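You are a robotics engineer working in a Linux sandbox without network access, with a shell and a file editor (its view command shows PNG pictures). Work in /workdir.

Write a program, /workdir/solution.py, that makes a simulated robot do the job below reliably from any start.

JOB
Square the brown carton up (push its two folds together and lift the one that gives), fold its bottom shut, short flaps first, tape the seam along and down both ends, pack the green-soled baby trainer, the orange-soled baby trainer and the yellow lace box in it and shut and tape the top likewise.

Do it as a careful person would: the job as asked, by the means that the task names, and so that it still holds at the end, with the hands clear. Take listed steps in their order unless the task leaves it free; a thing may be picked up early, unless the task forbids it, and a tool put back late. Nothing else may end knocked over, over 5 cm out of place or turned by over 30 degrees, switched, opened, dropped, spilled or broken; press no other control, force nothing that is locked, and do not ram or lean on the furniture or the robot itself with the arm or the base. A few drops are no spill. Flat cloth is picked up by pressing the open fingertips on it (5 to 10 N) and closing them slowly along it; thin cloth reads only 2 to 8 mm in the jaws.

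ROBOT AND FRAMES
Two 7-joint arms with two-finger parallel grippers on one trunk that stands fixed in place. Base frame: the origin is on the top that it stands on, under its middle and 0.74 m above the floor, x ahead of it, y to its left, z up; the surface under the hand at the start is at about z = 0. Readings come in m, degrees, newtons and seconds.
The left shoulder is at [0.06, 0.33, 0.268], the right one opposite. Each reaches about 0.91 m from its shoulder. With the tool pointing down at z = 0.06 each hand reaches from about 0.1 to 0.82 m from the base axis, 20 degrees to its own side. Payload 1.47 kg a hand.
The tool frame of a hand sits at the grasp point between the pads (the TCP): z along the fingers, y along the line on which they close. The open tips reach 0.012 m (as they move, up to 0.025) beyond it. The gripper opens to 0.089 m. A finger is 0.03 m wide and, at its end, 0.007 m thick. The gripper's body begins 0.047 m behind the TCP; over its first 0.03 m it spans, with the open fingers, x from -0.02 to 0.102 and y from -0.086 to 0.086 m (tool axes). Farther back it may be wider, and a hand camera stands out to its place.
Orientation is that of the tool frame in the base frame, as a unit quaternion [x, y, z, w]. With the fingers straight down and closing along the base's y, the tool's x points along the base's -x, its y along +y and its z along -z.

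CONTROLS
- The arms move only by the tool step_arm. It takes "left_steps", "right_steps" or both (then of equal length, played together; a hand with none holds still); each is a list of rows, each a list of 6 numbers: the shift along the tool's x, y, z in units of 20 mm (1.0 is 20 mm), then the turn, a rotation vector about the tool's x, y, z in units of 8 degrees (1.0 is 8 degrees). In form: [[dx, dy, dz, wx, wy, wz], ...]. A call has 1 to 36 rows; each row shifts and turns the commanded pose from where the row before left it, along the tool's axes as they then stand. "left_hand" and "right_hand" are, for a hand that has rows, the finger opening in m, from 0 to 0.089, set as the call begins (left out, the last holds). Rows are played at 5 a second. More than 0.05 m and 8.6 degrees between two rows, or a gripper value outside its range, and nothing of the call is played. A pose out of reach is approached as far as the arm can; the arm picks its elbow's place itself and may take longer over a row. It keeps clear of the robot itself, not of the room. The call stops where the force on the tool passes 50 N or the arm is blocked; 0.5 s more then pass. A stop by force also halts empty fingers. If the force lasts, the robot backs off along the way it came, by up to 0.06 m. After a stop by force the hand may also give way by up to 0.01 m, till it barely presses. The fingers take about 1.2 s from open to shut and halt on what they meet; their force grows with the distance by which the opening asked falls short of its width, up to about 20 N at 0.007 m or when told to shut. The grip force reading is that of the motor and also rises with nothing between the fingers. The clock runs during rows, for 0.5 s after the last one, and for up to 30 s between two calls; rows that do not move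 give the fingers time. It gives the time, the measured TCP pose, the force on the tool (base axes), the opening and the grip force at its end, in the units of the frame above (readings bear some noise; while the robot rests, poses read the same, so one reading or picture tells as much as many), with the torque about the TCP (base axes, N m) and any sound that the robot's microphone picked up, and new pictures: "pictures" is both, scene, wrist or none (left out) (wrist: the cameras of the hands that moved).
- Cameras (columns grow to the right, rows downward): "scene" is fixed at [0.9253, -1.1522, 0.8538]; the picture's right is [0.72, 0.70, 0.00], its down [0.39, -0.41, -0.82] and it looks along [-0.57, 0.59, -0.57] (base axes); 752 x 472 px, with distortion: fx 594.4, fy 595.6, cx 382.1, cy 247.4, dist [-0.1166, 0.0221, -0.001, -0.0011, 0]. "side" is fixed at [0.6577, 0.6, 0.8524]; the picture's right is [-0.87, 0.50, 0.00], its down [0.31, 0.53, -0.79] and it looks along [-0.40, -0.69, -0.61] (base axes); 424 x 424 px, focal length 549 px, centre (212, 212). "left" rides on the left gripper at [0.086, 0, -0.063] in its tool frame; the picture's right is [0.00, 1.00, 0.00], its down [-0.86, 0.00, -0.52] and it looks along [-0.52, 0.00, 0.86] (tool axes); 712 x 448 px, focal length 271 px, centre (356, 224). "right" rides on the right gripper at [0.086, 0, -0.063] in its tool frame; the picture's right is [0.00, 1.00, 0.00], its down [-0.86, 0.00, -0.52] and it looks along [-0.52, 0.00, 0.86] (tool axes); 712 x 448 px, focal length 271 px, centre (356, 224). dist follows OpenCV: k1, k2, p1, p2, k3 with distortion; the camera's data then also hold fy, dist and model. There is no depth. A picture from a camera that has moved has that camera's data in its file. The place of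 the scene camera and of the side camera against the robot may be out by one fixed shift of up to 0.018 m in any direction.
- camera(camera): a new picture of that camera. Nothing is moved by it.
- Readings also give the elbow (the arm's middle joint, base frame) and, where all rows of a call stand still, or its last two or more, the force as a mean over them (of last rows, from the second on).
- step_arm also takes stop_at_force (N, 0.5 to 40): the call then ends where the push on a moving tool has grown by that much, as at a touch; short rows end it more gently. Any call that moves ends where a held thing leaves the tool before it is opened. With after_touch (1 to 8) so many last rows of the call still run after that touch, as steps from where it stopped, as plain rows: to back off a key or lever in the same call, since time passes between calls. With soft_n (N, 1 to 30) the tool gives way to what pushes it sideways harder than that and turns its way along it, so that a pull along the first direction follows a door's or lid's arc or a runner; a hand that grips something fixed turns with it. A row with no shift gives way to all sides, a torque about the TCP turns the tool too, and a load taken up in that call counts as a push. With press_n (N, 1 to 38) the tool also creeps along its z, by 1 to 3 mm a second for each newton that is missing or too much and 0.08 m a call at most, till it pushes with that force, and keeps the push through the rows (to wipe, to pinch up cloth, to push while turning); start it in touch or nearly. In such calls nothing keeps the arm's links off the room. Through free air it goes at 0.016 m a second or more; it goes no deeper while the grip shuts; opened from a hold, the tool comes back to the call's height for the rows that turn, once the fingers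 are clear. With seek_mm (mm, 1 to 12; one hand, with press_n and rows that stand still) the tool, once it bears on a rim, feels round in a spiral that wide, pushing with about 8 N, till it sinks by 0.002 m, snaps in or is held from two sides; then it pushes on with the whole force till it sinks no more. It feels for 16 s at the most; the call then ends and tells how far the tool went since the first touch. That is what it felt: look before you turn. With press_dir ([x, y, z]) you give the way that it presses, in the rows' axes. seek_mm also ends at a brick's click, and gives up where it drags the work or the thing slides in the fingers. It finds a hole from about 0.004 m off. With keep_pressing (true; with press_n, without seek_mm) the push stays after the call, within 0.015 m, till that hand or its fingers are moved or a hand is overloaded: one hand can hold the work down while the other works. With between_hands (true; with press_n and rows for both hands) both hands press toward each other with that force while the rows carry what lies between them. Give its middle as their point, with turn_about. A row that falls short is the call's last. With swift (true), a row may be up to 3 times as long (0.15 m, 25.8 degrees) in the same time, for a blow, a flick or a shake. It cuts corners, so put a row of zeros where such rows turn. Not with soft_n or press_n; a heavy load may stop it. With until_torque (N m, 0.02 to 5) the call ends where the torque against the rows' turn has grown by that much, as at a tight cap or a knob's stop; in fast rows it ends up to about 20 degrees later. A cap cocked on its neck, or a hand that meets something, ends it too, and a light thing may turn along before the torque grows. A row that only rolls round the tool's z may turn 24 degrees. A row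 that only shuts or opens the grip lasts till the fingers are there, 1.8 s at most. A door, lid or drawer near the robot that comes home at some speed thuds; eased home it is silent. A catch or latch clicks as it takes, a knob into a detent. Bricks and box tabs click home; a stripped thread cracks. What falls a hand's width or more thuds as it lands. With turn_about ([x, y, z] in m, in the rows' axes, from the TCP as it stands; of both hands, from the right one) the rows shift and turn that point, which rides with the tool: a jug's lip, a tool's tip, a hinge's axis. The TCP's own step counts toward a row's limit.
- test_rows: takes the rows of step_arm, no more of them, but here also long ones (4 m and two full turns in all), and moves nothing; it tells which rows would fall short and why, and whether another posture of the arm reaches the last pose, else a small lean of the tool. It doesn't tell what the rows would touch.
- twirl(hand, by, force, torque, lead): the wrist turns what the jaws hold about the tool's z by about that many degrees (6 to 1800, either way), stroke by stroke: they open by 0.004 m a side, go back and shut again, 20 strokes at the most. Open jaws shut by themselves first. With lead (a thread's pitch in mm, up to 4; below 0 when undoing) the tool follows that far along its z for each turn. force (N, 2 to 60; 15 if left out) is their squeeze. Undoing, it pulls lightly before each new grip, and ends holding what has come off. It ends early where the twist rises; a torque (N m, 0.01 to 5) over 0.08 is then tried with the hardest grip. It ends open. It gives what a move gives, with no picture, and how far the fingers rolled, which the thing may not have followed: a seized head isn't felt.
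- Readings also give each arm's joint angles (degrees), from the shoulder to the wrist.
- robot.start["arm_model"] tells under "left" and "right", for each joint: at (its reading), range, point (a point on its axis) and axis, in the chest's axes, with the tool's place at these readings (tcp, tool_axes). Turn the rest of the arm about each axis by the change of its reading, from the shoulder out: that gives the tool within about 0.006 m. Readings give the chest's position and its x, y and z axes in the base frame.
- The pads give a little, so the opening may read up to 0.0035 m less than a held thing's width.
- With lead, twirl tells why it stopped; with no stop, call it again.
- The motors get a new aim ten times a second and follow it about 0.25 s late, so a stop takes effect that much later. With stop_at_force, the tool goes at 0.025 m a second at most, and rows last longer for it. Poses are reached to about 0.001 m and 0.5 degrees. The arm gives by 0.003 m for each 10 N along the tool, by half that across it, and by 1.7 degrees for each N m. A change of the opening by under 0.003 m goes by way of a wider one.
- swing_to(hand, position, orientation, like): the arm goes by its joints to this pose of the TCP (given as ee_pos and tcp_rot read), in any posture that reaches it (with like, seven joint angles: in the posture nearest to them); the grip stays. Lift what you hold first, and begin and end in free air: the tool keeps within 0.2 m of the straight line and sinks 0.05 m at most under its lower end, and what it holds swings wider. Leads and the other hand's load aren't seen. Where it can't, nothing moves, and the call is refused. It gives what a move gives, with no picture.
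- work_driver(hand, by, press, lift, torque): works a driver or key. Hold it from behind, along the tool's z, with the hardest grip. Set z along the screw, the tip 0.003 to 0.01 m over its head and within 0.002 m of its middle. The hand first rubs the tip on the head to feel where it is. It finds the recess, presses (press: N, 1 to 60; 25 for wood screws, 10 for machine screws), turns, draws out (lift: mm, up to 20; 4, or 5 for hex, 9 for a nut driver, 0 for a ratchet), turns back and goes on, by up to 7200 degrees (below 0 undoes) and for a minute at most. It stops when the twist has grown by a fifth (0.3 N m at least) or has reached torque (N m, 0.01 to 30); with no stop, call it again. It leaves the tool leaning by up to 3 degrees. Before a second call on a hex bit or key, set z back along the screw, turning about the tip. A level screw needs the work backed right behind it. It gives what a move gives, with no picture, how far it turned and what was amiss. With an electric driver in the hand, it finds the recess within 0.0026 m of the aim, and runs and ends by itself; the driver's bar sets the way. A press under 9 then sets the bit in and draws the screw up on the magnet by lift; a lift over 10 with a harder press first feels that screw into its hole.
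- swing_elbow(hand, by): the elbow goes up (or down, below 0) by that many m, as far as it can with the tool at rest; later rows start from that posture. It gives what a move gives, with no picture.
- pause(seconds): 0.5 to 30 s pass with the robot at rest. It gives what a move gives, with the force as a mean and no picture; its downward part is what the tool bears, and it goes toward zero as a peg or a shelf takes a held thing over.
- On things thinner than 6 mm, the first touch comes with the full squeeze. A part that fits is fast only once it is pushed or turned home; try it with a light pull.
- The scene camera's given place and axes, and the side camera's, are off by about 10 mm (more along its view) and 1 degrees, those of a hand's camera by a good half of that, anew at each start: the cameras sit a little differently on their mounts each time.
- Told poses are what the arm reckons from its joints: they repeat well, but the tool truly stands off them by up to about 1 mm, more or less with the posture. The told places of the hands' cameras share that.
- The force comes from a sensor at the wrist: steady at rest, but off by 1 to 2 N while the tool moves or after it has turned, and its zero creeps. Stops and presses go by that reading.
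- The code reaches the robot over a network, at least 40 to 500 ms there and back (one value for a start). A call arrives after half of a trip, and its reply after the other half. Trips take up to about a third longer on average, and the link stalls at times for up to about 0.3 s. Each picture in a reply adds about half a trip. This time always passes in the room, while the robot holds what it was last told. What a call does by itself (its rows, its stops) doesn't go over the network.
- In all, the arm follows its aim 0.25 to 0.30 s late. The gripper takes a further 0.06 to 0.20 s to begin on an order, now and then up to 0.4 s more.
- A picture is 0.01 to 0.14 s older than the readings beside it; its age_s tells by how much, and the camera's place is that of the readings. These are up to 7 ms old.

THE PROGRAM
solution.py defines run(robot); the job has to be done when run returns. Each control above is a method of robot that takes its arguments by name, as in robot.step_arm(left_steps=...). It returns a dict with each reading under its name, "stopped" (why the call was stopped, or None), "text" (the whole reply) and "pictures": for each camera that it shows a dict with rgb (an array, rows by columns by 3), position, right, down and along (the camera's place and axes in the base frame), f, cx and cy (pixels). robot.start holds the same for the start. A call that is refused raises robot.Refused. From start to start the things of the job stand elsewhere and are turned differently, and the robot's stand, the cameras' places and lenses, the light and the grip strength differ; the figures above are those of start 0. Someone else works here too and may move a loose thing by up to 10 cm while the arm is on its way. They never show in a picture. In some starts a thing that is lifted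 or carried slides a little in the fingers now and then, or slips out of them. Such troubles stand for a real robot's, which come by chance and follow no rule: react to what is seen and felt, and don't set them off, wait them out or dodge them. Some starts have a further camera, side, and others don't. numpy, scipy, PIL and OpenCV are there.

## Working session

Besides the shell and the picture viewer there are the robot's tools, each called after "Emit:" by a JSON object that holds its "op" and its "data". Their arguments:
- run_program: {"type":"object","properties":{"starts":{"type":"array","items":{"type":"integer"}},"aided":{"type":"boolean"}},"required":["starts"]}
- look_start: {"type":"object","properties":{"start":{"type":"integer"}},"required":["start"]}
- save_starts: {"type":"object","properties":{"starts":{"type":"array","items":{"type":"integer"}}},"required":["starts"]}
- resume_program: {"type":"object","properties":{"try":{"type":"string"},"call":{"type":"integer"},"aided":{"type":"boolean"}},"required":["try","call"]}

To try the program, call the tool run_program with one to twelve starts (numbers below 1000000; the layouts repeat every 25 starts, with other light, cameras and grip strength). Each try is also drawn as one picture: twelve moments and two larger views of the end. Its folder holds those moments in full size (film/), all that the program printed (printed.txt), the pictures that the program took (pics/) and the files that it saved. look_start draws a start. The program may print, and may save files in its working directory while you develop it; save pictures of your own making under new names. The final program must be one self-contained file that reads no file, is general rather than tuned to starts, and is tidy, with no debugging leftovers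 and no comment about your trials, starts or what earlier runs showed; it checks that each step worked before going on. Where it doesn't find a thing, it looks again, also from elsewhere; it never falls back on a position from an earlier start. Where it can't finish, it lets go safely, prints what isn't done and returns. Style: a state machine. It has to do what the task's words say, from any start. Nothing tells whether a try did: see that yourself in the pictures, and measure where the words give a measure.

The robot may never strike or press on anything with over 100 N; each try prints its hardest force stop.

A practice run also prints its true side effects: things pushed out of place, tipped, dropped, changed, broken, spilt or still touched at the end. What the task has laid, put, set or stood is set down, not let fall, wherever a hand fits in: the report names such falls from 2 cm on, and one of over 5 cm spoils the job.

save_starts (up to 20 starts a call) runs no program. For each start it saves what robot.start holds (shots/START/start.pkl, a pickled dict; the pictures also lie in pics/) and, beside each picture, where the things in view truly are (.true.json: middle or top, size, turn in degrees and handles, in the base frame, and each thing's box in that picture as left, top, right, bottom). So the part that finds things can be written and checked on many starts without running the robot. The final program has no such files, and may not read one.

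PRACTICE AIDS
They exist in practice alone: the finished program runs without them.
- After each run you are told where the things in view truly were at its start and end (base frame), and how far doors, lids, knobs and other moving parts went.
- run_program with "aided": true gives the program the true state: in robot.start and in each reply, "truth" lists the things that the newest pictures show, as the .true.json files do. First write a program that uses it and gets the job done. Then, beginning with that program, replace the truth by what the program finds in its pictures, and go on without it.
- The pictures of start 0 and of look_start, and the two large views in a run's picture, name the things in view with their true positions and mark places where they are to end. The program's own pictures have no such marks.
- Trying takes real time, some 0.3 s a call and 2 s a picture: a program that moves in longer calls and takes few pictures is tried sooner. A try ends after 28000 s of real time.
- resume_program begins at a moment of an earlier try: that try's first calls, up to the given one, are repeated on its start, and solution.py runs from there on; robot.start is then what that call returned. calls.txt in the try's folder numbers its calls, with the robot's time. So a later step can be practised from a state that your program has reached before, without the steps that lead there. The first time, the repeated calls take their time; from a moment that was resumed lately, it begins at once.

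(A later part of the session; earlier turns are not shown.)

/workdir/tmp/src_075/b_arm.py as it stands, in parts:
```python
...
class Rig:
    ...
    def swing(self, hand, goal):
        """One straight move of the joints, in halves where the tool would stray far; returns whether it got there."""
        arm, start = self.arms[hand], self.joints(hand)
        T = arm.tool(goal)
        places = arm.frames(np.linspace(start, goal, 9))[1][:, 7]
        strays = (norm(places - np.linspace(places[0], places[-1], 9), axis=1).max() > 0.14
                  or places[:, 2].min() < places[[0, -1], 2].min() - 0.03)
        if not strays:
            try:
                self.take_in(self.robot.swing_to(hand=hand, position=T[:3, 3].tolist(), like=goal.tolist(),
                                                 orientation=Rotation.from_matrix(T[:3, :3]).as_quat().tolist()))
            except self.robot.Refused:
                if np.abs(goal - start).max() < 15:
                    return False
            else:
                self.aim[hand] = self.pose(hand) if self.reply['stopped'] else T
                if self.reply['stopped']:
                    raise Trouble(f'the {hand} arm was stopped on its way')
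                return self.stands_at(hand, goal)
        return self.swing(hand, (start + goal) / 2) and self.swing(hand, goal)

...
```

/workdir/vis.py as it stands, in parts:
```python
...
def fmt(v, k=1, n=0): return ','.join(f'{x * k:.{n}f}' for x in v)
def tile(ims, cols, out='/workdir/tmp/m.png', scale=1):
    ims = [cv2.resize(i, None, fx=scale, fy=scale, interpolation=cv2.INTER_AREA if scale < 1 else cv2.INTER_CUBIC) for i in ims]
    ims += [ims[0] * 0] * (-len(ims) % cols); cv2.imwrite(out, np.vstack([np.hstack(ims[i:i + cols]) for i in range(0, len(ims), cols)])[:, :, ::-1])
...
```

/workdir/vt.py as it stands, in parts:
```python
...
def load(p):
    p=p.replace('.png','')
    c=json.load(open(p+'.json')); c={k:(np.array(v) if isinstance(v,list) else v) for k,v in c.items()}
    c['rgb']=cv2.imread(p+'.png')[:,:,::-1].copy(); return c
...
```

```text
truly, parts that move: brown carton front top flap turns from 90 (shut) to 0 (open) degrees: 0 at the start, -1.6 to 90.8 on the way, 52.7 at the end; brown carton left top flap turns from 90 (shut) to 0 (open) degrees: 0 at the start, 0 to 107.5 on the way, 88.8 at the end; brown carton back top flap turns from 90 (shut) to 0 (open) degrees: 0 at the start, -1.4 to 84.6 on the way, 36.4 at the end; brown carton right top flap turns from 90 (shut) to 0 (open) degrees: -0 at the start, -0.1 to 109 on the way, 88.4 at the end; brown carton left wall turns from 90 (shut) to 0 (open) degrees: 2 at the start, 2 to 135 on the way, 87.4 at the end; brown carton back wall turns from 90 (shut) to 0 (open) degrees: 178 at the start, 45 to 178 on the way, 92.6 at the end; brown carton right wall turns from 90 (shut) to 0 (open) degrees: 2 at the start, 2 to 135 on the way, 87.4 at the end; brown carton left bottom flap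 turns from 90 (shut) to 0 (open) degrees: 0 at the start, 0 to 149.7 on the way, 89.7 at the end
hold_flaps: the right arm was stopped on its way
take_gun: the tape gun is not where it was
take_gun: the tape gun is not where it was
take_gun: a move of the right hand was cut short
take_gun: the tape gun is not where it was
take_gun: the tape gun is not where it was
take_gun: a move of the right hand was cut short
take_gun: a move of the right hand was cut short
survey: the tape gun is nowhere to be seen
take_gun: a move of the right hand was cut short
Not done: shut and tape its top

start 109: the program ran to its end; ended at 1214 s after 637 calls; force stops 0; side effects: none; picture: runs/075_start109/film.png
truly, at the start (base frame, m): brown carton middle [0.239, -0.058, 0.002], turned -88.0 degrees; green-soled baby trainer middle [0.224, 0.294, 0.029], turned -66.0 degrees; brown carton inside top [0.199, -0.059, 0.079], turned -88.0 degrees; orange-soled baby trainer middle [0.247, 0.154, 0.029], turned 67.0 degrees; yellow lace box middle [0.06, 0.138, 0.013], turned -124.0 degrees; leaflet middle [0.474, -0.144, 0.133], turned -93.0 degrees; brown carton back top flap middle [0.327, -0.206, 0.011], turned to 0.0 degrees (shut 90.0, open 0.0); brown carton front top flap middle [0.322, -0.056, 0.002], turned to 0.0 degrees (shut 90.0, open 0.0); brown carton left top flap middle [0.318, -0.021, 0.008], turned to 0.0 degrees (shut 90.0, open 0.0); brown carton back wall middle [0.243, -0.208, 0.011], turned to 178.0 degrees (shut 90.0, open 0.0); brown carton left wall middle [0.238, -0.023, 0.008], turned to 2.0 degrees (shut 90.0, open 0.0); notebook middle [0.501, 0.295, 0.007], turned -10.0 degrees; brown carton back bottom flap middle [0.159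, -0.21, 0.011], turned to 0.0 degrees (shut 90.0, open 0.0); brown carton front bottom flap middle [0.155, -0.061, 0.002], turned to 0.0 degrees (shut 90.0, open 0.0); brown carton left bottom flap middle [0.158, -0.025, 0.008], turned to 0.0 degrees (shut 90.0, open 0.0)
truly, at the end (base frame, m): brown carton middle [0.354, -0.026, 0.047], turned -88.0 degrees; green-soled baby trainer middle [0.286, -0.06, 0.036], turned -178.0 degrees; brown carton inside top [0.277, -0.029, 0.008], turned -88.0 degrees; orange-soled baby trainer middle [0.227, -0.016, 0.035], turned -175.0 degrees; brown carton left top flap middle [0.276, 0.042, 0.089], turned to 90.0 degrees (shut 90.0, open 0.0); brown carton right top flap middle [0.279, -0.105, 0.089], turned to 90.0 degrees (shut 90.0, open 0.0); brown carton back top flap middle [0.239, -0.036, 0.093], turned to 90.2 degrees (shut 90.0, open 0.0); brown carton front top flap middle [0.316, -0.027, 0.093], turned to 90.3 degrees (shut 90.0, open 0.0); brown carton left wall middle [0.273, 0.08, 0.047], turned to 87.8 degrees (shut 90.0, open 0.0); brown carton right wall middle [0.282, -0.143, 0.047], turned to 87.8 degrees (shut 90.0, open 0.0); brown carton back wall middle [0.201, -0.037, 0.047], turned to 92.2 degrees (shut 90.0, open 0.0); leaflet middle [0.474, -0.144, 0.133], turned -93.0 degrees; brown carton left bottom flap middle [0.276, 0.042, 0.005], turned to 89.7 degrees (shut 90.0, open 0.0); brown carton back bottom flap middle [0.239, -0.036, 0.002], turned to 90.0 degrees (shut 90.0, open 0.0); brown carton front bottom flap middle [0.316, -0.027, 0.002], turned to 90.0 degrees (shut 90.0, open 0.0)
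truly, parts that move: brown carton back top flap turns from 90 (shut) to 0 (open) degrees: 0 at the start, -1 to 90.3 on the way, 90.2 at the end; brown carton front top flap turns from 90 (shut) to 0 (open) degrees: 0 at the start, -2.1 to 90.8 on the way, 90.3 at the end; brown carton left top flap turns from 90 (shut) to 0 (open) degrees: 0 at the start, 0 to 107.7 on the way, 90 at the end; brown carton back wall turns from 90 (shut) to 0 (open) degrees: 178 at the start, 45 to 178 on the way, 92.2 at the end; brown carton left wall turns from 90 (shut) to 0 (open) degrees: 2 at the start, 2 to 135 on the way, 87.8 at the end; brown carton back bottom flap turns from 90 (shut) to 0 (open) degrees: 0 at the start, 0 to 90.3 on the way, 90 at the end; brown carton front bottom flap turns from 90 (shut) to 0 (open) degrees: 0 at the start, 0 to 90.3 on the way, 90 at the end; brown carton left bottom flap turns from 90 (shut) to 0 (open) degrees: 0 at the start, 0 to 151.8 on the way, 89.7 at the end

start 116: the program ran to its end; ended at 1804 s after 834 calls; force stops 0; side effects: none; picture: runs/075_start116/film.png
truly, at the start (base frame, m): brown carton middle [0.126, -0.095, 0.002], turned -90.0 degrees; green-soled baby trainer middle [0.206, 0.308, 0.029], turned 2.0 degrees; brown carton inside top [0.086, -0.095, 0.079], turned -90.0 degrees; orange-soled baby trainer middle [0.206, 0.11, 0.029], turned -86.0 degrees; yellow lace box middle [-0.001, 0.17, 0.013], turned 175.0 degrees; leaflet middle [0.485, -0.17, 0.133], turned -90.0 degrees; brown carton left top flap middle [0.206, -0.06, 0.008], turned to 0.0 degrees (shut 90.0, open 0.0); brown carton front top flap middle [0.21, -0.095, 0.002], turned to 0.0 degrees (shut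 90.0, open 0.0); brown carton back top flap middle [0.21, -0.245, 0.011], turned to 0.0 degrees (shut 90.0, open 0.0); notebook middle [0.501, 0.295, 0.007], turned -10.0 degrees; brown carton left wall middle [0.126, -0.06, 0.008], turned to 2.0 degrees (shut 90.0, open 0.0); brown carton back wall middle [0.126, -0.245, 0.011], turned to 178.0 degrees (shut 90.0, open 0.0); brown carton left bottom flap middle [0.046, -0.06, 0.008], turned to 0.0 degrees (shut 90.0, open 0.0); brown carton front bottom flap middle [0.042, -0.095, 0.002], turned to 0.0 degrees (shut 90.0, open 0.0)
truly, at the end (base frame, m): brown carton middle [0.357, -0.028, 0.047], turned -89.0 degrees; brown carton inside top [0.281, -0.029, 0.008], turned -89.0 degrees; orange-soled baby trainer middle [0.231, -0.011, 0.035], turned -177.0 degrees; yellow lace box middle [0.334, 0.03, 0.02], turned 91.0 degrees; brown carton right top flap middle [0.281, -0.106, 0.089], turned to 90.0 degrees (shut 90.0, open 0.0); leaflet middle [0.485, -0.17, 0.133], turned -90.0 degrees; brown carton right wall middle [0.283, -0.144, 0.047], turned to 87.7 degrees (shut 90.0, open 0.0); red tape gun middle [0.159, -0.528, 0.029], turned 10.0 degrees; notebook middle [0.501, 0.295, 0.007], turned -10.0 degrees; brown carton left top flap middle [0.281, 0.042, 0.089], turned to 90.0 degrees (shut 90.0, open 0.0); brown carton left wall middle [0.279, 0.08, 0.047], turned to 87.7 degrees (shut 90.0, open 0.0); brown carton back top flap middle [0.242, -0.036, 0.093], turned to 90.2 degrees (shut 90.0, open 0.0); brown carton front top flap middle [0.319, -0.028, 0.093], turned to 90.3 degrees (shut 90.0, open 0.0)
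truly, parts that move: brown carton left top flap turns from 90 (shut) to 0 (open) degrees: 0 at the start, 0 to 107.3 on the way, 90 at the end; brown carton front top flap turns from 90 (shut) to 0 (open) degrees: 0 at the start, -1.5 to 90.8 on the way, 90.3 at the end; brown carton back top flap turns from 90 (shut) to 0 (open) degrees: 0 at the start, -0.1 to 90.3 on the way, 90.2 at the end; brown carton left wall turns from 90 (shut) to 0 (open) degrees: 2 at the start, 2 to 135 on the way, 87.7 at the end; brown carton back wall turns from 90 (shut) to 0 (open) degrees: 178 at the start, 45 to 178 on the way, 92.3 at the end; brown carton left bottom flap turns from 90 (shut) to 0 (open) degrees: 0 at the start, 0 to 151.5 on the way, 89.7 at the end; brown carton front bottom flap turns from 90 (shut) to 0 (open) degrees: 0 at the start, 0 to 90.3 on the way, 90 at the end; brown carton back bottom flap turns from 90 (shut) to 0 (open) degrees: 0 at the start, 0 to 90.3 on the way, 90 at the end
clear_bench: the left arm was stopped on its way
clear_bench: a move of the right hand was cut short
put_gun_down: a move of the right hand was cut short
put_gun_back: a move of the right hand was cut short

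start 100: the program ran to its end; ended at 1540 s after 798 calls; force stops 0; side effects: none; picture: runs/075_start100/film.png
truly, at the start (base frame, m): brown carton middle [0.218, -0.283, 0.002], turned 102.0 degrees; green-soled baby trainer middle [-0.01, -0.635, 0.029], turned 52.0 degrees; brown carton inside top [0.256, -0.275, 0.079], turned 102.0 degrees; orange-soled baby trainer middle [0.208, -0.503, 0.029], turned -66.0 degrees; yellow lace box middle [0.25, -0.601, 0.013], turned -8.0 degrees; brown carton back bottom flap middle [0.268, -0.119, 0.011], turned to 0.0 degrees (shut 90.0, open 0.0); brown carton right bottom flap middle [0.256, -0.086, 0.004], turned to -0.0 degrees (shut 90.0, open 0.0); brown carton back wall middle [0.186, -0.137, 0.011], turned to 178.0 degrees (shut 90.0, open 0.0); brown carton right wall middle [0.178, -0.103, 0.004], turned to 2.0 degrees (shut 90.0, open 0.0); notebook middle [-0.201, -0.695, 0.007], turned 170.0 degrees; brown carton front bottom flap middle [0.3, -0.266, 0.002], turned to 0.0 degrees (shut 90.0, open 0.0); brown carton left bottom flap middle [0.303, -0.301, 0.008], turned to 0.0 degrees (shut 90.0, open 0.0); brown carton back top flap middle [0.104, -0.155, 0.011], turned to 0.0 degrees (shut 90.0, open 0.0); brown carton left wall middle [0.225, -0.318, 0.008], turned to 2.0 degrees (shut 90.0, open 0.0)
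truly, at the end (base frame, m): brown carton middle [0.35, -0.033, 0.047], turned -91.0 degrees; green-soled baby trainer middle [0.278, -0.062, 0.036], turned -179.0 degrees; brown carton inside top [0.273, -0.032, 0.008], turned -91.0 degrees; orange-soled baby trainer middle [0.224, -0.013, 0.035], turned -177.0 degrees; yellow lace box middle [0.328, 0.02, 0.02], turned 89.0 degrees; brown carton right top flap middle [0.271, -0.109, 0.089], turned to 90.0 degrees (shut 90.0, open 0.0); brown carton right wall middle [0.271, -0.147, 0.047], turned to 87.7 degrees (shut 90.0, open 0.0); brown carton front top flap middle [0.312, -0.033, 0.093], turned to 90.3 degrees (shut 90.0, open 0.0); brown carton back top flap middle [0.234, -0.038, 0.093], turned to 90.2 degrees (shut 90.0, open 0.0); brown carton right bottom flap middle [0.271, -0.109, 0.005], turned to 89.7 degrees (shut 90.0, open 0.0)
truly, parts that move: brown carton back bottom flap turns from 90 (shut) to 0 (open) degrees: 0 at the start, 0 to 90.3 on the way, 90 at the end; brown carton right bottom flap turns from 90 (shut) to 0 (open) degrees: -0 at the start, -0 to 150.7 on the way, 89.7 at the end; brown carton back wall turns from 90 (shut) to 0 (open) degrees: 178 at the start, 45 to 178 on the way, 92.3 at the end; brown carton right wall turns from 90 (shut) to 0 (open) degrees: 2 at the start, 2 to 135 on the way, 87.7 at the end; brown carton front bottom flap turns from 90 (shut) to 0 (open) degrees: 0 at the start, 0 to 90.3 on the way, 90 at the end; brown carton left bottom flap turns from 90 (shut) to 0 (open) degrees: 0 at the start, 0 to 152 on the way, 89.7 at the end; brown carton back top flap turns from 90 (shut) to 0 (open) degrees: 0 at the start, -0.2 to 90.3 on the way, 90.2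 at the end; brown carton left wall turns from 90 (shut) to 0 (open) degrees: 2 at the start, 2 to 135 on the way, 87.7 at the end
pack: the lace box is not where it was

start 117: the program ran to its end; ended at 1806 s after 822 calls; force stops 0; side effects: none; picture: runs/075_start117/film.png
truly, at the start (base frame, m): brown carton middle [0.242, -0.302, 0.002], turned 89.0 degrees; green-soled baby trainer middle [0.102, -0.622, 0.029], turned 142.0 degrees; brown carton inside top [0.281, -0.303, 0.079], turned 89.0 degrees; orange-soled baby trainer middle [0.056, -0.485, 0.029], turned 88.0 degrees; yellow lace box middle [0.289, -0.59, 0.013], turned -23.0 degrees; brown carton back bottom flap middle [0.328, -0.153, 0.011], turned to 0.0 degrees (shut 90.0, open 0.0); notebook middle [-0.201, -0.695, 0.007], turned 170.0 degrees; brown carton back wall middle [0.244, -0.152, 0.011], turned to 178.0 degrees (shut 90.0, open 0.0)
truly, at the end (base frame, m): brown carton middle [0.36, -0.028, 0.047], turned -88.0 degrees; green-soled baby trainer middle [0.289, -0.059, 0.036], turned -177.0 degrees; brown carton inside top [0.283, -0.031, 0.008], turned -88.0 degrees; orange-soled baby trainer middle [0.233, -0.014, 0.035], turned -175.0 degrees; yellow lace box middle [0.335, 0.028, 0.02], turned -88.0 degrees; brown carton right top flap middle [0.285, -0.108, 0.089], turned to 90.0 degrees (shut 90.0, open 0.0); brown carton right wall middle [0.288, -0.146, 0.047], turned to 87.7 degrees (shut 90.0, open 0.0); brown carton back top flap middle [0.245, -0.038, 0.093], turned to 90.3 degrees (shut 90.0, open 0.0); brown carton front top flap middle [0.322, -0.029, 0.093], turned to 90.3 degrees (shut 90.0, open 0.0)
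truly, parts that move: brown carton back bottom flap turns from 90 (shut) to 0 (open) degrees: 0 at the start, 0 to 90.3 on the way, 90 at the end; brown carton back wall turns from 90 (shut) to 0 (open) degrees: 178 at the start, 45 to 178 on the way, 92.3 at the end; brown carton left bottom flap turns from 90 (shut) to 0 (open) degrees: 0 at the start, 0 to 150.1 on the way, 89.7 at the end; brown carton left wall turns from 90 (shut) to 0 (open) degrees: 2 at the start, 2 to 135 on the way, 87.7 at the end; brown carton front bottom flap turns from 90 (shut) to 0 (open) degrees: 0 at the start, 0 to 90.3 on the way, 90 at the end; brown carton left top flap turns from 90 (shut) to 0 (open) degrees: 0 at the start, 0 to 107.4 on the way, 90 at the end; brown carton front top flap turns from 90 (shut) to 0 (open) degrees: 0 at the start, -1.1 to 90.8 on the way, 90.3 at the end; brown carton back top flap turns from 90 (shut) to 0 (open) degrees: 0 at the start, 0 to 90.3 on the way, 90.3 at the end

start 104: the program ran to its end; ended at 1852 s after 930 calls; force stops 0; side effects: none; picture: runs/075_start104/film.png
truly, at the start (base frame, m): brown carton middle [0.154, -0.104, 0.002], turned -99.0 degrees; green-soled baby trainer middle [0.187, 0.161, 0.029], turned -84.0 degrees; brown carton inside top [0.115, -0.098, 0.079], turned -99.0 degrees; orange-soled baby trainer middle [0.252, 0.065, 0.029], turned 84.0 degrees; yellow lace box middle [0.024, 0.221, 0.013], turned 48.0 degrees; leaflet middle [0.477, -0.259, 0.133], turned -85.0 degrees; notebook middle [0.501, 0.295, 0.007], turned -10.0 degrees; brown carton front top flap middle [0.237, -0.117, 0.002], turned to 0.0 degrees (shut 90.0, open 0.0); brown carton back top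 flap middle [0.214, -0.265, 0.011], turned to 0.0 degrees (shut 90.0, open 0.0); brown carton left top flap middle [0.238, -0.081, 0.008], turned to 0.0 degrees (shut 90.0, open 0.0); brown carton back wall middle [0.131, -0.252, 0.011], turned to 178.0 degrees (shut 90.0, open 0.0); brown carton left wall middle [0.159, -0.069, 0.008], turned to 2.0 degrees (shut 90.0, open 0.0); red tape gun middle [0.188, -0.503, 0.029], turned -3.0 degrees; brown carton left bottom flap middle [0.08, -0.057, 0.008], turned to 0.0 degrees (shut 90.0, open 0.0); brown carton front bottom flap middle [0.071, -0.091, 0.002], turned to 0.0 degrees (shut 90.0, open 0.0); brown carton back bottom flap middle [0.048, -0.239, 0.011], turned to 0.0 degrees (shut 90.0, open 0.0)
truly, at the end (base frame, m): brown carton middle [0.348, -0.031, 0.047], turned -91.0 degrees; green-soled baby trainer middle [0.278, -0.06, 0.036], turned -179.0 degrees; brown carton inside top [0.271, -0.031, 0.008], turned -91.0 degrees; orange-soled baby trainer middle [0.222, -0.009, 0.035], turned -179.0 degrees; yellow lace box middle [0.326, 0.029, 0.02], turned -91.0 degrees; leaflet middle [0.483, -0.261, 0.133], turned -86.0 degrees; brown carton right top flap middle [0.27, -0.106, 0.089], turned to 90.0 degrees (shut 90.0, open 0.0); red tape gun middle [0.188, -0.504, 0.029], turned -4.0 degrees; brown carton right wall middle [0.27, -0.144, 0.047], turned to 88.8 degrees (shut 90.0, open 0.0); notebook middle [0.501, 0.295, 0.007], turned -10.0 degrees; brown carton left top flap middle [0.273, 0.041, 0.089], turned to 90.0 degrees (shut 90.0, open 0.0); brown carton left wall middle [0.272, 0.08, 0.047], turned to 88.8 degrees (shut 90.0, open 0.0); brown carton front top flap middle [0.31, -0.031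, 0.093], turned to 90.3 degrees (shut 90.0, open 0.0); brown carton back top flap middle [0.233, -0.033, 0.093], turned to 90.3 degrees (shut 90.0, open 0.0)
truly, parts that move: brown carton front top flap turns from 90 (shut) to 0 (open) degrees: 0 at the start, -2.2 to 91 on the way, 90.3 at the end; brown carton back top flap turns from 90 (shut) to 0 (open) degrees: 0 at the start, 0 to 90.3 on the way, 90.3 at the end; brown carton left top flap turns from 90 (shut) to 0 (open) degrees: 0 at the start, 0 to 107.5 on the way, 90 at the end; brown carton back wall turns from 90 (shut) to 0 (open) degrees: 178 at the start, 45 to 178 on the way, 91.2 at the end; brown carton left wall turns from 90 (shut) to 0 (open) degrees: 2 at the start, 2 to 135 on the way, 88.8 at the end; brown carton left bottom flap turns from 90 (shut) to 0 (open) degrees: 0 at the start, 0 to 151.8 on the way, 89.7 at the end; brown carton front bottom flap turns from 90 (shut) to 0 (open) degrees: 0 at the start, 0 to 90.3 on the way, 90 at the end; brown carton back bottom flap turns from 90 (shut) to 0 (open) degrees: 0 at the start, 0 to 90.4 on the way, 90 at the end
tape_last_end: a move of the right hand was cut short
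put_upright: a move of the right hand was cut short
put_upright: the right arm was stopped on its way
check_seam: the tape does not run along the seam and down both ends

start 108: the program ran to its end; ended at 1586 s after 672 calls; force stops 0; side effects: none; picture: runs/075_start108/film.png
truly, at the start (base frame, m): green-soled baby trainer middle [0.273, 0.218, 0.029], turned 112.0 degrees; brown carton inside top [0.086, -0.145, 0.079], turned -90.0 degrees; orange-soled baby trainer middle [0.141, 0.178, 0.029], turned 8.0 degrees; yellow lace box middle [0.048, 0.157, 0.013], turned -70.0 degrees; notebook middle [0.501, 0.245, 0.007], turned -10.0 degrees; leaflet middle [0.485, -0.22, 0.133], turned -90.0 degrees; brown carton back top flap middle [0.21, -0.295, 0.011], turned to 0.0 degrees (shut 90.0, open 0.0); brown carton front top flap middle [0.21, -0.145, 0.002], turned to 0.0 degrees (shut 90.0, open 0.0); brown carton left top flap middle [0.206, -0.11, 0.008], turned to 0.0 degrees (shut 90.0, open 0.0); brown carton back wall middle [0.126, -0.295, 0.011], turned to 178.0 degrees (shut 90.0, open 0.0); brown carton left wall middle [0.126, -0.11, 0.008], turned to 2.0 degrees (shut 90.0, open 0.0)
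truly, at the end (base frame, m): brown carton middle [0.347, -0.03, 0.047], turned -91.0 degrees; green-soled baby trainer middle [0.277, -0.062, 0.036], turned -179.0 degrees; brown carton inside top [0.271, -0.029, 0.008], turned -91.0 degrees; orange-soled baby trainer middle [0.223, -0.013, 0.035], turned 177.0 degrees; yellow lace box middle [0.326, 0.027, 0.02], turned 89.0 degrees; brown carton left top flap middle [0.273, 0.041, 0.089], turned to 90.0 degrees (shut 90.0, open 0.0); brown carton right top flap middle [0.268, -0.106, 0.089], turned to 90.0 degrees (shut 90.0, open 0.0); brown carton back top flap middle [0.232, -0.035, 0.093], turned to 90.2 degrees (shut 90.0, open 0.0); brown carton front top flap middle [0.309, -0.03, 0.093], turned to 90.3 degrees (shut 90.0, open 0.0); brown carton left wall middle [0.272, 0.08, 0.047], turned to 87.7 degrees (shut 90.0, open 0.0); brown carton right wall middle [0.269, -0.144, 0.047], turned to 87.7 degrees (shut 90.0, open 0.0); brown carton back wall middle [0.194, -0.034, 0.047], turned to 92.3 degrees (shut 90.0, open 0.0); leaflet middle [0.485, -0.22, 0.133], turned -90.0 degrees; brown carton left bottom flap middle [0.273, 0.041, 0.005], turned to 89.7 degrees (shut 90.0, open 0.0); brown carton back bottom flap middle [0.232, -0.035, 0.002], turned to 90.0 degrees (shut 90.0, open 0.0); brown carton front bottom flap middle [0.309, -0.03, 0.002], turned to 90.0 degrees (shut 90.0, open 0.0)
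truly, parts that move: brown carton back top flap turns from 90 (shut) to 0 (open) degrees: 0 at the start, -1.4 to 90.3 on the way, 90.2 at the end; brown carton front top flap turns from 90 (shut) to 0 (open) degrees: 0 at the start, -1.7 to 90.8 on the way, 90.3 at the end; brown carton left top flap turns from 90 (shut) to 0 (open) degrees: 0 at the start, 0 to 107.6 on the way, 90 at the end; brown carton back wall turns from 90 (shut) to 0 (open) degrees: 178 at the start, 45 to 178 on the way, 92.3 at the end; brown carton left wall turns from 90 (shut) to 0 (open) degrees: 2 at the start, 2 to 135 on the way, 87.7 at the end; brown carton back bottom flap turns from 90 (shut) to 0 (open) degrees: 0 at the start, 0 to 90.3 on the way, 90 at the end; brown carton left bottom flap turns from 90 (shut) to 0 (open) degrees: 0 at the start, 0 to 152.8 on the way, 89.7 at the end; brown carton front bottom flap turns from 90 (shut) to 0 (open) degrees: 0 at the start, 0 to 90.3 on the way, 90 at the end
pack: a move of the left hand was cut short

start 111: the program ran to its end; ended at 1282 s after 671 calls; force stops 0; side effects: none; picture: runs/075_start111/film.png
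truly, at the start (base frame, m): brown carton middle [0.217, -0.229, 0.002], turned -87.0 degrees; green-soled baby trainer middle [0.22, 0.189, 0.029], turned -11.0 degrees; brown carton inside top [0.177, -0.231, 0.079], turned -87.0 degrees; orange-soled baby trainer middle [0.158, -0.027, 0.029], turned -89.0 degrees; yellow lace box middle [0.109, 0.213, 0.013], turned -54.0 degrees; leaflet middle [0.44, -0.206, 0.133], turned -88.0 degrees; brown carton back top flap middle [0.309, -0.374, 0.011], turned to 0.0 degrees (shut 90.0, open 0.0); brown carton right top flap middle [0.307, -0.409, 0.004], turned to -0.0 degrees (shut 90.0, open 0.0); notebook middle [0.501, 0.195, 0.007], turned -10.0 degrees; brown carton back wall middle [0.225, -0.379, 0.011], turned to 178.0 degrees (shut 90.0, open 0.0); brown carton right wall middle [0.227, -0.414, 0.004], turned to 2.0 degrees (shut 90.0, open 0.0); brown carton back bottom flap middle [0.141, -0.383, 0.011], turned to 0.0 degrees (shut 90.0, open 0.0); brown carton front top flap middle [0.3, -0.224, 0.002], turned to 0.0 degrees (shut 90.0, open 0.0); brown carton left top flap middle [0.295, -0.19, 0.008], turned to 0.0 degrees (shut 90.0, open 0.0); red tape gun middle [0.14, -0.569, 0.029], turned -1.0 degrees; brown carton left wall middle [0.215, -0.194, 0.008], turned to 2.0 degrees (shut 90.0, open 0.0)
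truly, at the end (base frame, m): brown carton middle [0.356, -0.028, 0.047], turned -88.0 degrees; brown carton inside top [0.279, -0.03, 0.008], turned -88.0 degrees; orange-soled baby trainer middle [0.23, -0.016, 0.035], turned -177.0 degrees; brown carton left top flap middle [0.279, 0.041, 0.089], turned to 90.0 degrees (shut 90.0, open 0.0); brown carton right top flap middle [0.28, -0.107, 0.089], turned to 90.0 degrees (shut 90.0, open 0.0); brown carton back top flap middle [0.241, -0.037, 0.093], turned to 90.2 degrees (shut 90.0, open 0.0); brown carton front top flap middle [0.318, -0.029, 0.093], turned to 90.3 degrees (shut 90.0, open 0.0); brown carton right wall middle [0.282, -0.145, 0.047], turned to 87.6 degrees (shut 90.0, open 0.0); brown carton left wall middle [0.276, 0.079, 0.047], turned to 87.6 degrees (shut 90.0, open 0.0); leaflet middle [0.46, -0.209, 0.133], turned -90.0 degrees; brown carton back wall middle [0.202, -0.038, 0.047], turned to 92.4 degrees (shut 90.0, open 0.0); brown carton left bottom flap middle [0.279, 0.041, 0.005], turned to 89.7 degrees (shut 90.0, open 0.0); brown carton back bottom flap middle [0.241, -0.037, 0.002], turned to 90.0 degrees (shut 90.0, open 0.0); brown carton front bottom flap middle [0.318, -0.029, 0.002], turned to 90.0 degrees (shut 90.0, open 0.0); notebook middle [0.501, 0.195, 0.007], turned -10.0 degrees
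truly, parts that move: brown carton back top flap turns from 90 (shut) to 0 (open) degrees: 0 at the start, -0.1 to 90.3 on the way, 90.2 at the end; brown carton right top flap turns from 90 (shut) to 0 (open) degrees: -0 at the start, -0 to 111.1 on the way, 90 at the end; brown carton back wall turns from 90 (shut) to 0 (open) degrees: 178 at the start, 45 to 178 on the way, 92.4 at the end; brown carton right wall turns from 90 (shut) to 0 (open) degrees: 2 at the start, 2 to 135 on the way, 87.6 at the end; brown carton back bottom flap turns from 90 (shut) to 0 (open) degrees: 0 at the start, 0 to 90.3 on the way, 90 at the end; brown carton front top flap turns from 90 (shut) to 0 (open) degrees: 0 at the start, -1.6 to 90.8 on the way, 90.3 at the end; brown carton left top flap turns from 90 (shut) to 0 (open) degrees: 0 at the start, 0 to 107.7 on the way, 90 at the end; brown carton left wall turns from 90 (shut) to 0 (open) degrees: 2 at the start, 2 to 135 on the way, 87.6 at the end
clear_bench: the lace box is not where it was

start 113: the program ran to its end; ended at 1363 s after 673 calls; force stops 0; side effects: none; picture: runs/075_start113/film.png
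truly, at the start (base frame, m): brown carton middle [0.181, -0.176, 0.002], turned -77.0 degrees; green-soled baby trainer middle [0.29, 0.07, 0.029], turned -172.0 degrees; brown carton inside top [0.142, -0.185, 0.079], turned -77.0 degrees; orange-soled baby trainer middle [0.251, 0.193, 0.029], turned 89.0 degrees; yellow lace box middle [0.117, 0.047, 0.013], turned -179.0 degrees; leaflet middle [0.482, -0.192, 0.133], turned -90.0 degrees; brown carton back top flap middle [0.296, -0.303, 0.011], turned to 0.0 degrees (shut 90.0, open 0.0); brown carton right top flap middle [0.3, -0.338, 0.004], turned to -0.0 degrees (shut 90.0, open 0.0); notebook middle [0.501, 0.195, 0.007], turned -10.0 degrees; brown carton back wall middle [0.215, -0.322, 0.011], turned to 178.0 degrees (shut 90.0, open 0.0); brown carton front top flap middle [0.262, -0.157, 0.002], turned to 0.0 degrees (shut 90.0, open 0.0); brown carton right wall middle [0.223, -0.356, 0.004], turned to 2.0 degrees (shut 90.0, open 0.0); brown carton left top flap middle [0.251, -0.123, 0.008], turned to 0.0 degrees (shut 90.0, open 0.0); brown carton left wall middle [0.173, -0.141, 0.008], turned to 2.0 degrees (shut 90.0, open 0.0); brown carton back bottom flap middle [0.133, -0.341, 0.011], turned to 0.0 degrees (shut 90.0, open 0.0); brown carton right bottom flap middle [0.145, -0.374, 0.004], turned to -0.0 degrees (shut 90.0, open 0.0)
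truly, at the end (base frame, m): brown carton middle [0.348, -0.031, 0.047], turned -91.0 degrees; green-soled baby trainer middle [0.278, -0.062, 0.036], turned -180.0 degrees; brown carton inside top [0.271, -0.03, 0.008], turned -91.0 degrees; orange-soled baby trainer middle [0.224, -0.013, 0.035], turned 176.0 degrees; yellow lace box middle [0.327, 0.025, 0.02], turned 89.0 degrees; brown carton left top flap middle [0.273, 0.041, 0.089], turned to 90.0 degrees (shut 90.0, open 0.0); brown carton right top flap middle [0.269, -0.106, 0.089], turned to 90.0 degrees (shut 90.0, open 0.0); brown carton back top flap middle [0.232, -0.035, 0.093], turned to 90.3 degrees (shut 90.0, open 0.0); brown carton front top flap middle [0.31, -0.03, 0.093], turned to 90.3 degrees (shut 90.0, open 0.0); brown carton left wall middle [0.272, 0.079, 0.047], turned to 87.7 degrees (shut 90.0, open 0.0); brown carton right wall middle [0.269, -0.144, 0.047], turned to 87.7 degrees (shut 90.0, open 0.0); brown carton back wall middle [0.194, -0.034, 0.047], turned to 92.3 degrees (shut 90.0, open 0.0); leaflet middle [0.482, -0.192, 0.133], turned -90.0 degrees; brown carton left bottom flap middle [0.273, 0.041, 0.005], turned to 89.7 degrees (shut 90.0, open 0.0); brown carton right bottom flap middle [0.269, -0.106, 0.005], turned to 89.7 degrees (shut 90.0, open 0.0); brown carton back bottom flap middle [0.232, -0.035, 0.002], turned to 90.0 degrees (shut 90.0, open 0.0)
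truly, parts that move: brown carton back top flap turns from 90 (shut) to 0 (open) degrees: 0 at the start, -1.4 to 90.3 on the way, 90.3 at the end; brown carton right top flap turns from 90 (shut) to 0 (open) degrees: -0 at the start, -0 to 111.1 on the way, 90 at the end; brown carton back wall turns from 90 (shut) to 0 (open) degrees: 178 at the start, 45 to 178 on the way, 92.3 at the end; brown carton front top flap turns from 90 (shut) to 0 (open) degrees: 0 at the start, -1.7 to 90.8 on the way, 90.3 at the end; brown carton right wall turns from 90 (shut) to 0 (open) degrees: 2 at the start, 2 to 135 on the way, 87.7 at the end; brown carton left top flap turns from 90 (shut) to 0 (open) degrees: 0 at the start, -1.4 to 107.6 on the way, 90 at the end; brown carton left wall turns from 90 (shut) to 0 (open) degrees: 2 at the start, 2 to 135 on the way, 87.7 at the end; brown carton back bottom flap turns from 90 (shut) to 0 (open) degrees: 0 at the start, 0 to 90.3 on the way, 90 at the end
clear_bench: the orange-soled trainer is not where it was

start 119: the program ran to its end; ended at 1330 s after 715 calls; force stops 0; side effects: none; picture: runs/075_start119/film.png
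truly, at the start (base frame, m): brown carton middle [0.126, -0.095, 0.002], turned -90.0 degrees; green-soled baby trainer middle [0.237, 0.273, 0.029], turned -18.0 degrees; brown carton inside top [0.086, -0.095, 0.079], turned -90.0 degrees; orange-soled baby trainer middle [0.26, 0.075, 0.029], turned 71.0 degrees; yellow lace box middle [0.097, 0.188, 0.013], turned 2.0 degrees; leaflet middle [0.485, -0.17, 0.133], turned -90.0 degrees; notebook middle [0.501, 0.295, 0.007], turned -10.0 degrees; brown carton front top flap middle [0.21, -0.095, 0.002], turned to 0.0 degrees (shut 90.0, open 0.0); brown carton back top flap middle [0.21, -0.245, 0.011], turned to 0.0 degrees (shut 90.0, open 0.0); brown carton left top flap middle [0.206, -0.06, 0.008], turned to 0.0 degrees (shut 90.0, open 0.0); brown carton back wall middle [0.126, -0.245, 0.011], turned to 178.0 degrees (shut 90.0, open 0.0); brown carton left wall middle [0.126, -0.06, 0.008], turned to 2.0 degrees (shut 90.0, open 0.0)
truly, at the end (base frame, m): brown carton middle [0.348, -0.032, 0.047], turned -91.0 degrees; green-soled baby trainer middle [0.278, -0.062, 0.036], turned -178.0 degrees; orange-soled baby trainer middle [0.221, -0.01, 0.035], turned -178.0 degrees; yellow lace box middle [0.326, 0.026, 0.02], turned -91.0 degrees; brown carton right top flap middle [0.27, -0.106, 0.089], turned to 90.0 degrees (shut 90.0, open 0.0); leaflet middle [0.485, -0.17, 0.133], turned -90.0 degrees; brown carton right wall middle [0.269, -0.144, 0.047], turned to 89.1 degrees (shut 90.0, open 0.0); red tape gun middle [0.164, -0.525, 0.029], turned 10.0 degrees; notebook middle [0.501, 0.295, 0.007], turned -10.0 degrees; brown carton left top flap middle [0.272, 0.042, 0.089], turned to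 90.0 degrees (shut 90.0, open 0.0); brown carton left wall middle [0.272, 0.08, 0.047], turned to 89.1 degrees (shut 90.0, open 0.0); brown carton front top flap middle [0.309, -0.031, 0.093], turned to 90.3 degrees (shut 90.0, open 0.0); brown carton back top flap middle [0.232, -0.033, 0.093], turned to 90.2 degrees (shut 90.0, open 0.0)
truly, parts that move: brown carton front top flap turns from 90 (shut) to 0 (open) degrees: 0 at the start, -1.4 to 91.2 on the way, 90.3 at the end; brown carton back top flap turns from 90 (shut) to 0 (open) degrees: 0 at the start, 0 to 90.3 on the way, 90.2 at the end; brown carton left top flap turns from 90 (shut) to 0 (open) degrees: 0 at the start, 0 to 107.6 on the way, 90 at the end; brown carton back wall turns from 90 (shut) to 0 (open) degrees: 178 at the start, 45 to 178 on the way, 90.9 at the end; brown carton left wall turns from 90 (shut) to 0 (open) degrees: 2 at the start, 2 to 135 on the way, 89.1 at the end; brown carton back bottom flap turns from 90 (shut) to 0 (open) degrees: 0 at the start, 0 to 90.4 on the way, 90 at the end; brown carton left bottom flap turns from 90 (shut) to 0 (open) degrees: 0 at the start, 0 to 151.1 on the way, 89.7 at the end; brown carton front bottom flap turns from 90 (shut) to 0 (open) degrees: 0 at the start, 0 to 90.3 on the way, 90 at the end
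clear_bench: the right arm was stopped on its way
put_gun_down: a move of the right hand was cut short
```

```bash
cd /workdir; cp solution.py tmp/solution_075.py; ls runs/075_start105 runs/075_start105/film; ls runs/075_start105/pics | tail -3; ls runs/075_start105/pics | wc -l; sed -n '1,3p' runs/075_start105/calls.txt | cut -c1-250; for s in 105 116 104 119 108; do echo "# $s"; grep -n "stopped\|left the" runs/075_start$s/calls.txt | grep -v "as was asked" | cut -c1-200; done
```

```text
runs/075_start105:
calls.txt
film
film.png
pics
printed.txt
solution.py

runs/075_start105/film:
00_0s.png
01_65s.png
02_112s.png
03_163s.png
04_256s.png
05_402s.png
06_623s.png
07_814s.png
08_1005s.png
09_1174s.png
10_1447s.png
11_1786s.png
888_right.png
894_right.json
894_right.png
398
1 0.3 s camera
2 0.7 s camera
3 4.5 s swing_to
# 105
# 116
# 104
# 119
# 108
```

View /workdir/runs/075_start105/film.png

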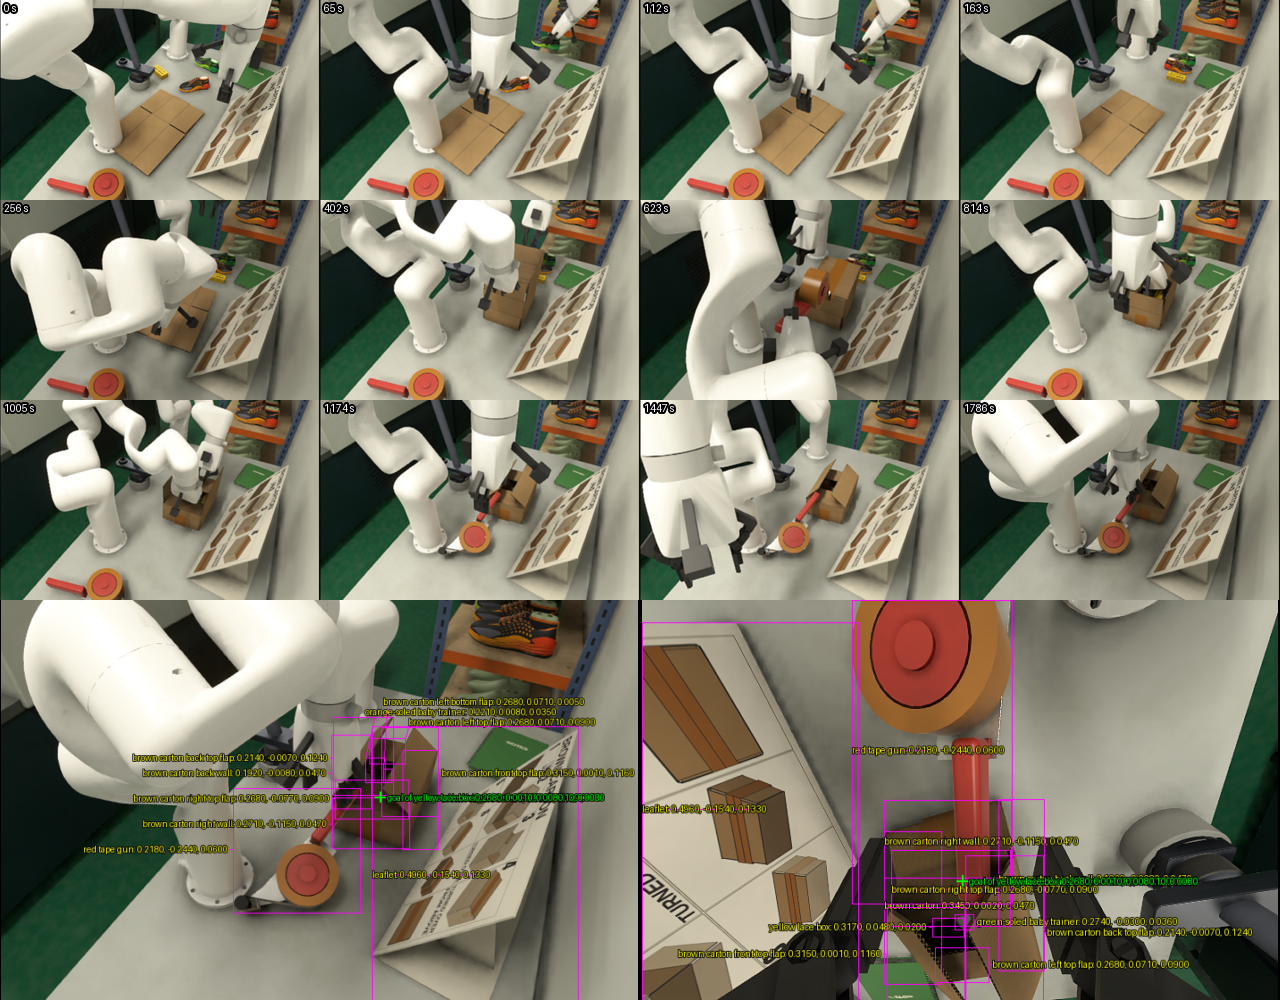

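```bash
cd /workdir && cat > ends.py <<'EOF'
# python3 - RUN < ends.py : the last pair of carton views of each try
import glob,json,cv2,sys,numpy as np
tiles=[]
for d in sorted(glob.glob(f'/workdir/runs/{sys.argv[1]}_*')):
    row=[]
    for h,s in (('left',1),('right',-1)):
        for f in sorted(glob.glob(f'{d}/pics/*_{h}.json'),key=lambda f:-int(f.split('/')[-1].split('_')[0])):
            c=json.load(open(f)); p=c['position']
            if abs(p[0]-.255)<.004 and .38<p[2]<.45 and abs(c['along'][0])<.03: break
        im=cv2.imread(f[:-4]+'png')[60:400,196:516]; im=cv2.resize(im,(240,255),interpolation=cv2.INTER_AREA)
        cv2.putText(im,d.split('start')[1]+h[0],(3,16),0,.55,(0,0,255),2); row.append(im)
    tiles.append(np.hstack(row))
tiles+=[tiles[0]*0]*(-len(tiles)%3)
cv2.imwrite('/workdir/tmp/m.png',np.vstack([np.hstack(tiles[i:i+3]) for i in range(0,len(tiles),3)]))
EOF
python3 - 075 < ends.py; cat dev/drops.py; sed -n 1,24p dev/judge.py | cut -c1-330; sed -n '46,$p' dev/judge.py | cut -c1-330
```

```text
MAX_STEPS=200; VERBOSE=1
def recover(job, resume, stop):
    global STOP_AT
    job.visits.clear(); job.failures.clear(); job.failures['x'] = 0; job.state, job.resume_at, STOP_AT = 'back_off', resume, stop; job.run()
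def main(job):
    global STOP_AT, TRIES
    TRIES = 3
    rig, eyes = job.rig, job.eyes; rng = np.random.default_rng(int(rig.robot.start['pictures']['left']['rgb'].sum()))
    STOP_AT = 'clear_bench'; job.run(); job.state = 'clear_bench'
    if eyes.places[GUN][1, 3] > 0: TRIES, STOP_AT = 4, None; return job.run()
    STOP_AT = 'ease_leaflet_back'; job.run(); Job.centred_carton = lambda self: None
    for name in (GUN, ORANGE, GUN, [GREEN, LACES][rng.integers(2)]):
        log('#### drop', name)
        try:
            if name == GUN:
                job.take_gun(); lean = rng.uniform(-15, 50); h = rng.uniform(.02, .12)
                T = shift(rng.uniform(.24, .3), -.55 + .15 * sin(lean), h) @ turn(Y, rng.uniform(-3, 12)) @ turn(X, lean) @ turn(Y, 90) @ shift(-np.array(GUN_ROLLER)) @ GUN_HOLD
                rig.ready({RIGHT: [raised(T, .05), T]}); rig.follow({RIGHT: [T]}); job.let_go(OPEN)
                recover(job, 'put_gun_back', None)
            else:
                _, hand, hold = job.easiest_hold(name, eyes.places[name], grasps_of(name), [LEFT]); job.pick(name, hand, hold)
                T = shift(rng.uniform(.28, .34), rng.uniform(.1, .16), .13) @ turn(Z, yaw_of(eyes.places[name]) + rng.uniform(-40, 40)) @ turn(X, rng.choice([-48, 48])) @ hold
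                rig.ready({hand: [T]}); job.let_go(OPEN)
                recover(job, 'clear_bench', 'lay_gun_ready')
        except Trouble as e: log('EXC test', e)
        if eyes.tumbles: break
TRUE_NAME = {GREEN: 'green-soled baby trainer', ORANGE: 'orange-soled baby trainer', LACES: 'yellow lace box', GUN: 'red tape gun', CARTON: 'brown carton', LEAFLET: 'leaflet'}
def true_place(name, shape='flat'):
    t = SPY.truth[TRUE_NAME[name]]; T = on_table(*t['centre'][:2], t['yaw'])
    if name == CARTON and shape not in (FLAT, LYING):
        a = np.array(t['centre']); b = np.array(SPY.truth['brown carton back wall']['centre']); c = (a + b) / 2
        d = np.array(SPY.truth['brown carton left wall']['centre']) - SPY.truth['brown carton right wall']['centre']
        return on_table(c[0], c[1], np.degrees(np.arctan2(d[1], d[0])) - 90) @ shift(-0.0355 * (shape == ON_SIDE), 0, 0)
    if name in (GREEN, ORANGE, CARTON): return T @ turn(Z, 90)
    if name == LEAFLET: return T @ turn(Z, 90) @ shift(-0.0965, 0, 0)
    return T
def verr(name, T, stance=FLAT):
    try: E = inv(true_place(name, stance)) @ T
    except KeyError: return 0, 0, 0
    return E[0, 3] * 1000, E[1, 3] * 1000, wrap(yaw_of(E), 180 if name == LACES else 360)
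_search, _locate, _find, _survey, _inc = search, locate, Eyes.find, Eyes.survey, Eyes.in_carton
def search(*a):
    global LAST_SEARCH; LAST_SEARCH = _search(*a); return LAST_SEARCH
def locate(*a):
    global LAST_FIT; LAST_FIT = _locate(*a); return LAST_FIT
def keep(tag, views, **more):
    import zlib
    pickle.dump(dict(views=[dict(hand=v.hand, n=v.n, clear=np.packbits(v.clear)) for v in views], mounts=JOB.eyes.mounts, greys=JOB.eyes.greys, truth=SPY.truth, stance=JOB.eyes.stance, flaps=JOB.eyes.flaps, places=dict(JOB.eyes.places), state=JOB.state, **more), open(f'see_{SPY.n:04d}_{tag[:5].strip()}.pkl', 'wb'))
_view = Eyes.view; PICS = 0
def view(self, hand):
def lies_still(self, name, hand):
    ok = _still(self, name, hand); keep('s' + name, [LAST_VIEW], name=name); e = verr(name, self.places[name]); truly = norm(e[:2]) < 12; d = gap(LAST_OUT[1], self.places[name])
    log('    see' if ok and truly else '    SEE', 'still', name[:6], ok, f'q{LAST_OUT[0]:.2f} d{d[0] * 1000:.0f} a{d[1]:.0f} e', fmt(e)); return truly if LENIENT and SPY.truth else ok
def in_hand(self, name, hand, hold):
    h = _inh(self, name, hand, hold); T = self.rig.pose(hand) @ inv(hold if h is None else h); t = SPY.fresh.get(TRUE_NAME[name]); keep('h' + name, [LAST_VIEW], name=name, T=T, hold=hold if h is None else h)
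    e = apply(inv(T), t['centre']) - (-.002, .005, .029) if t else np.zeros(3); D = GUN_HOLD @ inv(hold if h is None else h)
    log('    HELD' if norm(e) > .006 or h is None else '    held', f'q{LAST_OUT[0]:.2f} pivot {rotation_vector(D)[1]:.1f} roller', fmt(apply(D, GUN_ROLLER) - GUN_ROLLER, 1000), 'e', fmt(e, 1000), f'w{self.rig.width(hand) * 1000:.1f}'); return h
Eyes.lies_still, Eyes.in_hand = lies_still, in_hand
_check = Job.check_hold
def check_hold(self):
    tag = traceback.extract_stack()[-2].name; name, hand, hold = self.held
    if tag != 'take_hold' and name != GUN and SPY.truth and 'NoView' not in globals():
        self.eyes.view(hand); t = SPY.fresh.get(TRUE_NAME[name]); e = apply(hold @ inv(self.rig.pose(hand)), t['centre']) - (0, 0, EXTENT[name][2][1] / 2) if t else np.ones(3)
        log('    HELD' if norm(e) > .008 else '    held', name[:5], tag, fmt(e, 1000), f'w{self.rig.width(hand) * 1000:.1f}')
    _check(self)
Job.check_hold = check_hold
_roll = Job.roll_on
def roll_on(self, way, normal, push, *a):
    hand = RIGHT
    rec = []; take = self.rig.take_in
    def t(rep): take(rep); rec.append((self.rig.force(hand) @ normal, ''.join(l for l in rep['text'].split('\n') if l.startswith('heard'))))
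    self.rig.take_in = t
    try: return _roll(self, way, normal, push, *a)
    finally:
        del self.rig.take_in; log('    roll', self.eyes.stance[:3], self.state[5:10], push, ':', *[f'{f - rec[0][0]:.1f}' + '*' * h.count('rip') + 'S' * h.count('snap') for f, h in rec[1:]])
Job.roll_on = roll_on
_any = Eyes.find_anywhere
def find_anywhere(self, name, views):
    ok = _any(self, name, views); t = SPY.truth.get(TRUE_NAME[name])
    if name in self.tumbles or t and t['tilt'] > 20 and name != CARTON: log('    SEE fallen', name[:6], self.tumbles.get(name, [None])[0], f'q{ok:.2f}', fmt(self.places[name][:2, 3], 1000), f'{yaw_of(self.places[name]):.0f}', t and (fmt(t['centre'], 1000), t['yaw'], t['tilt']))
    return ok
Eyes.find_anywhere = find_anywhere
```

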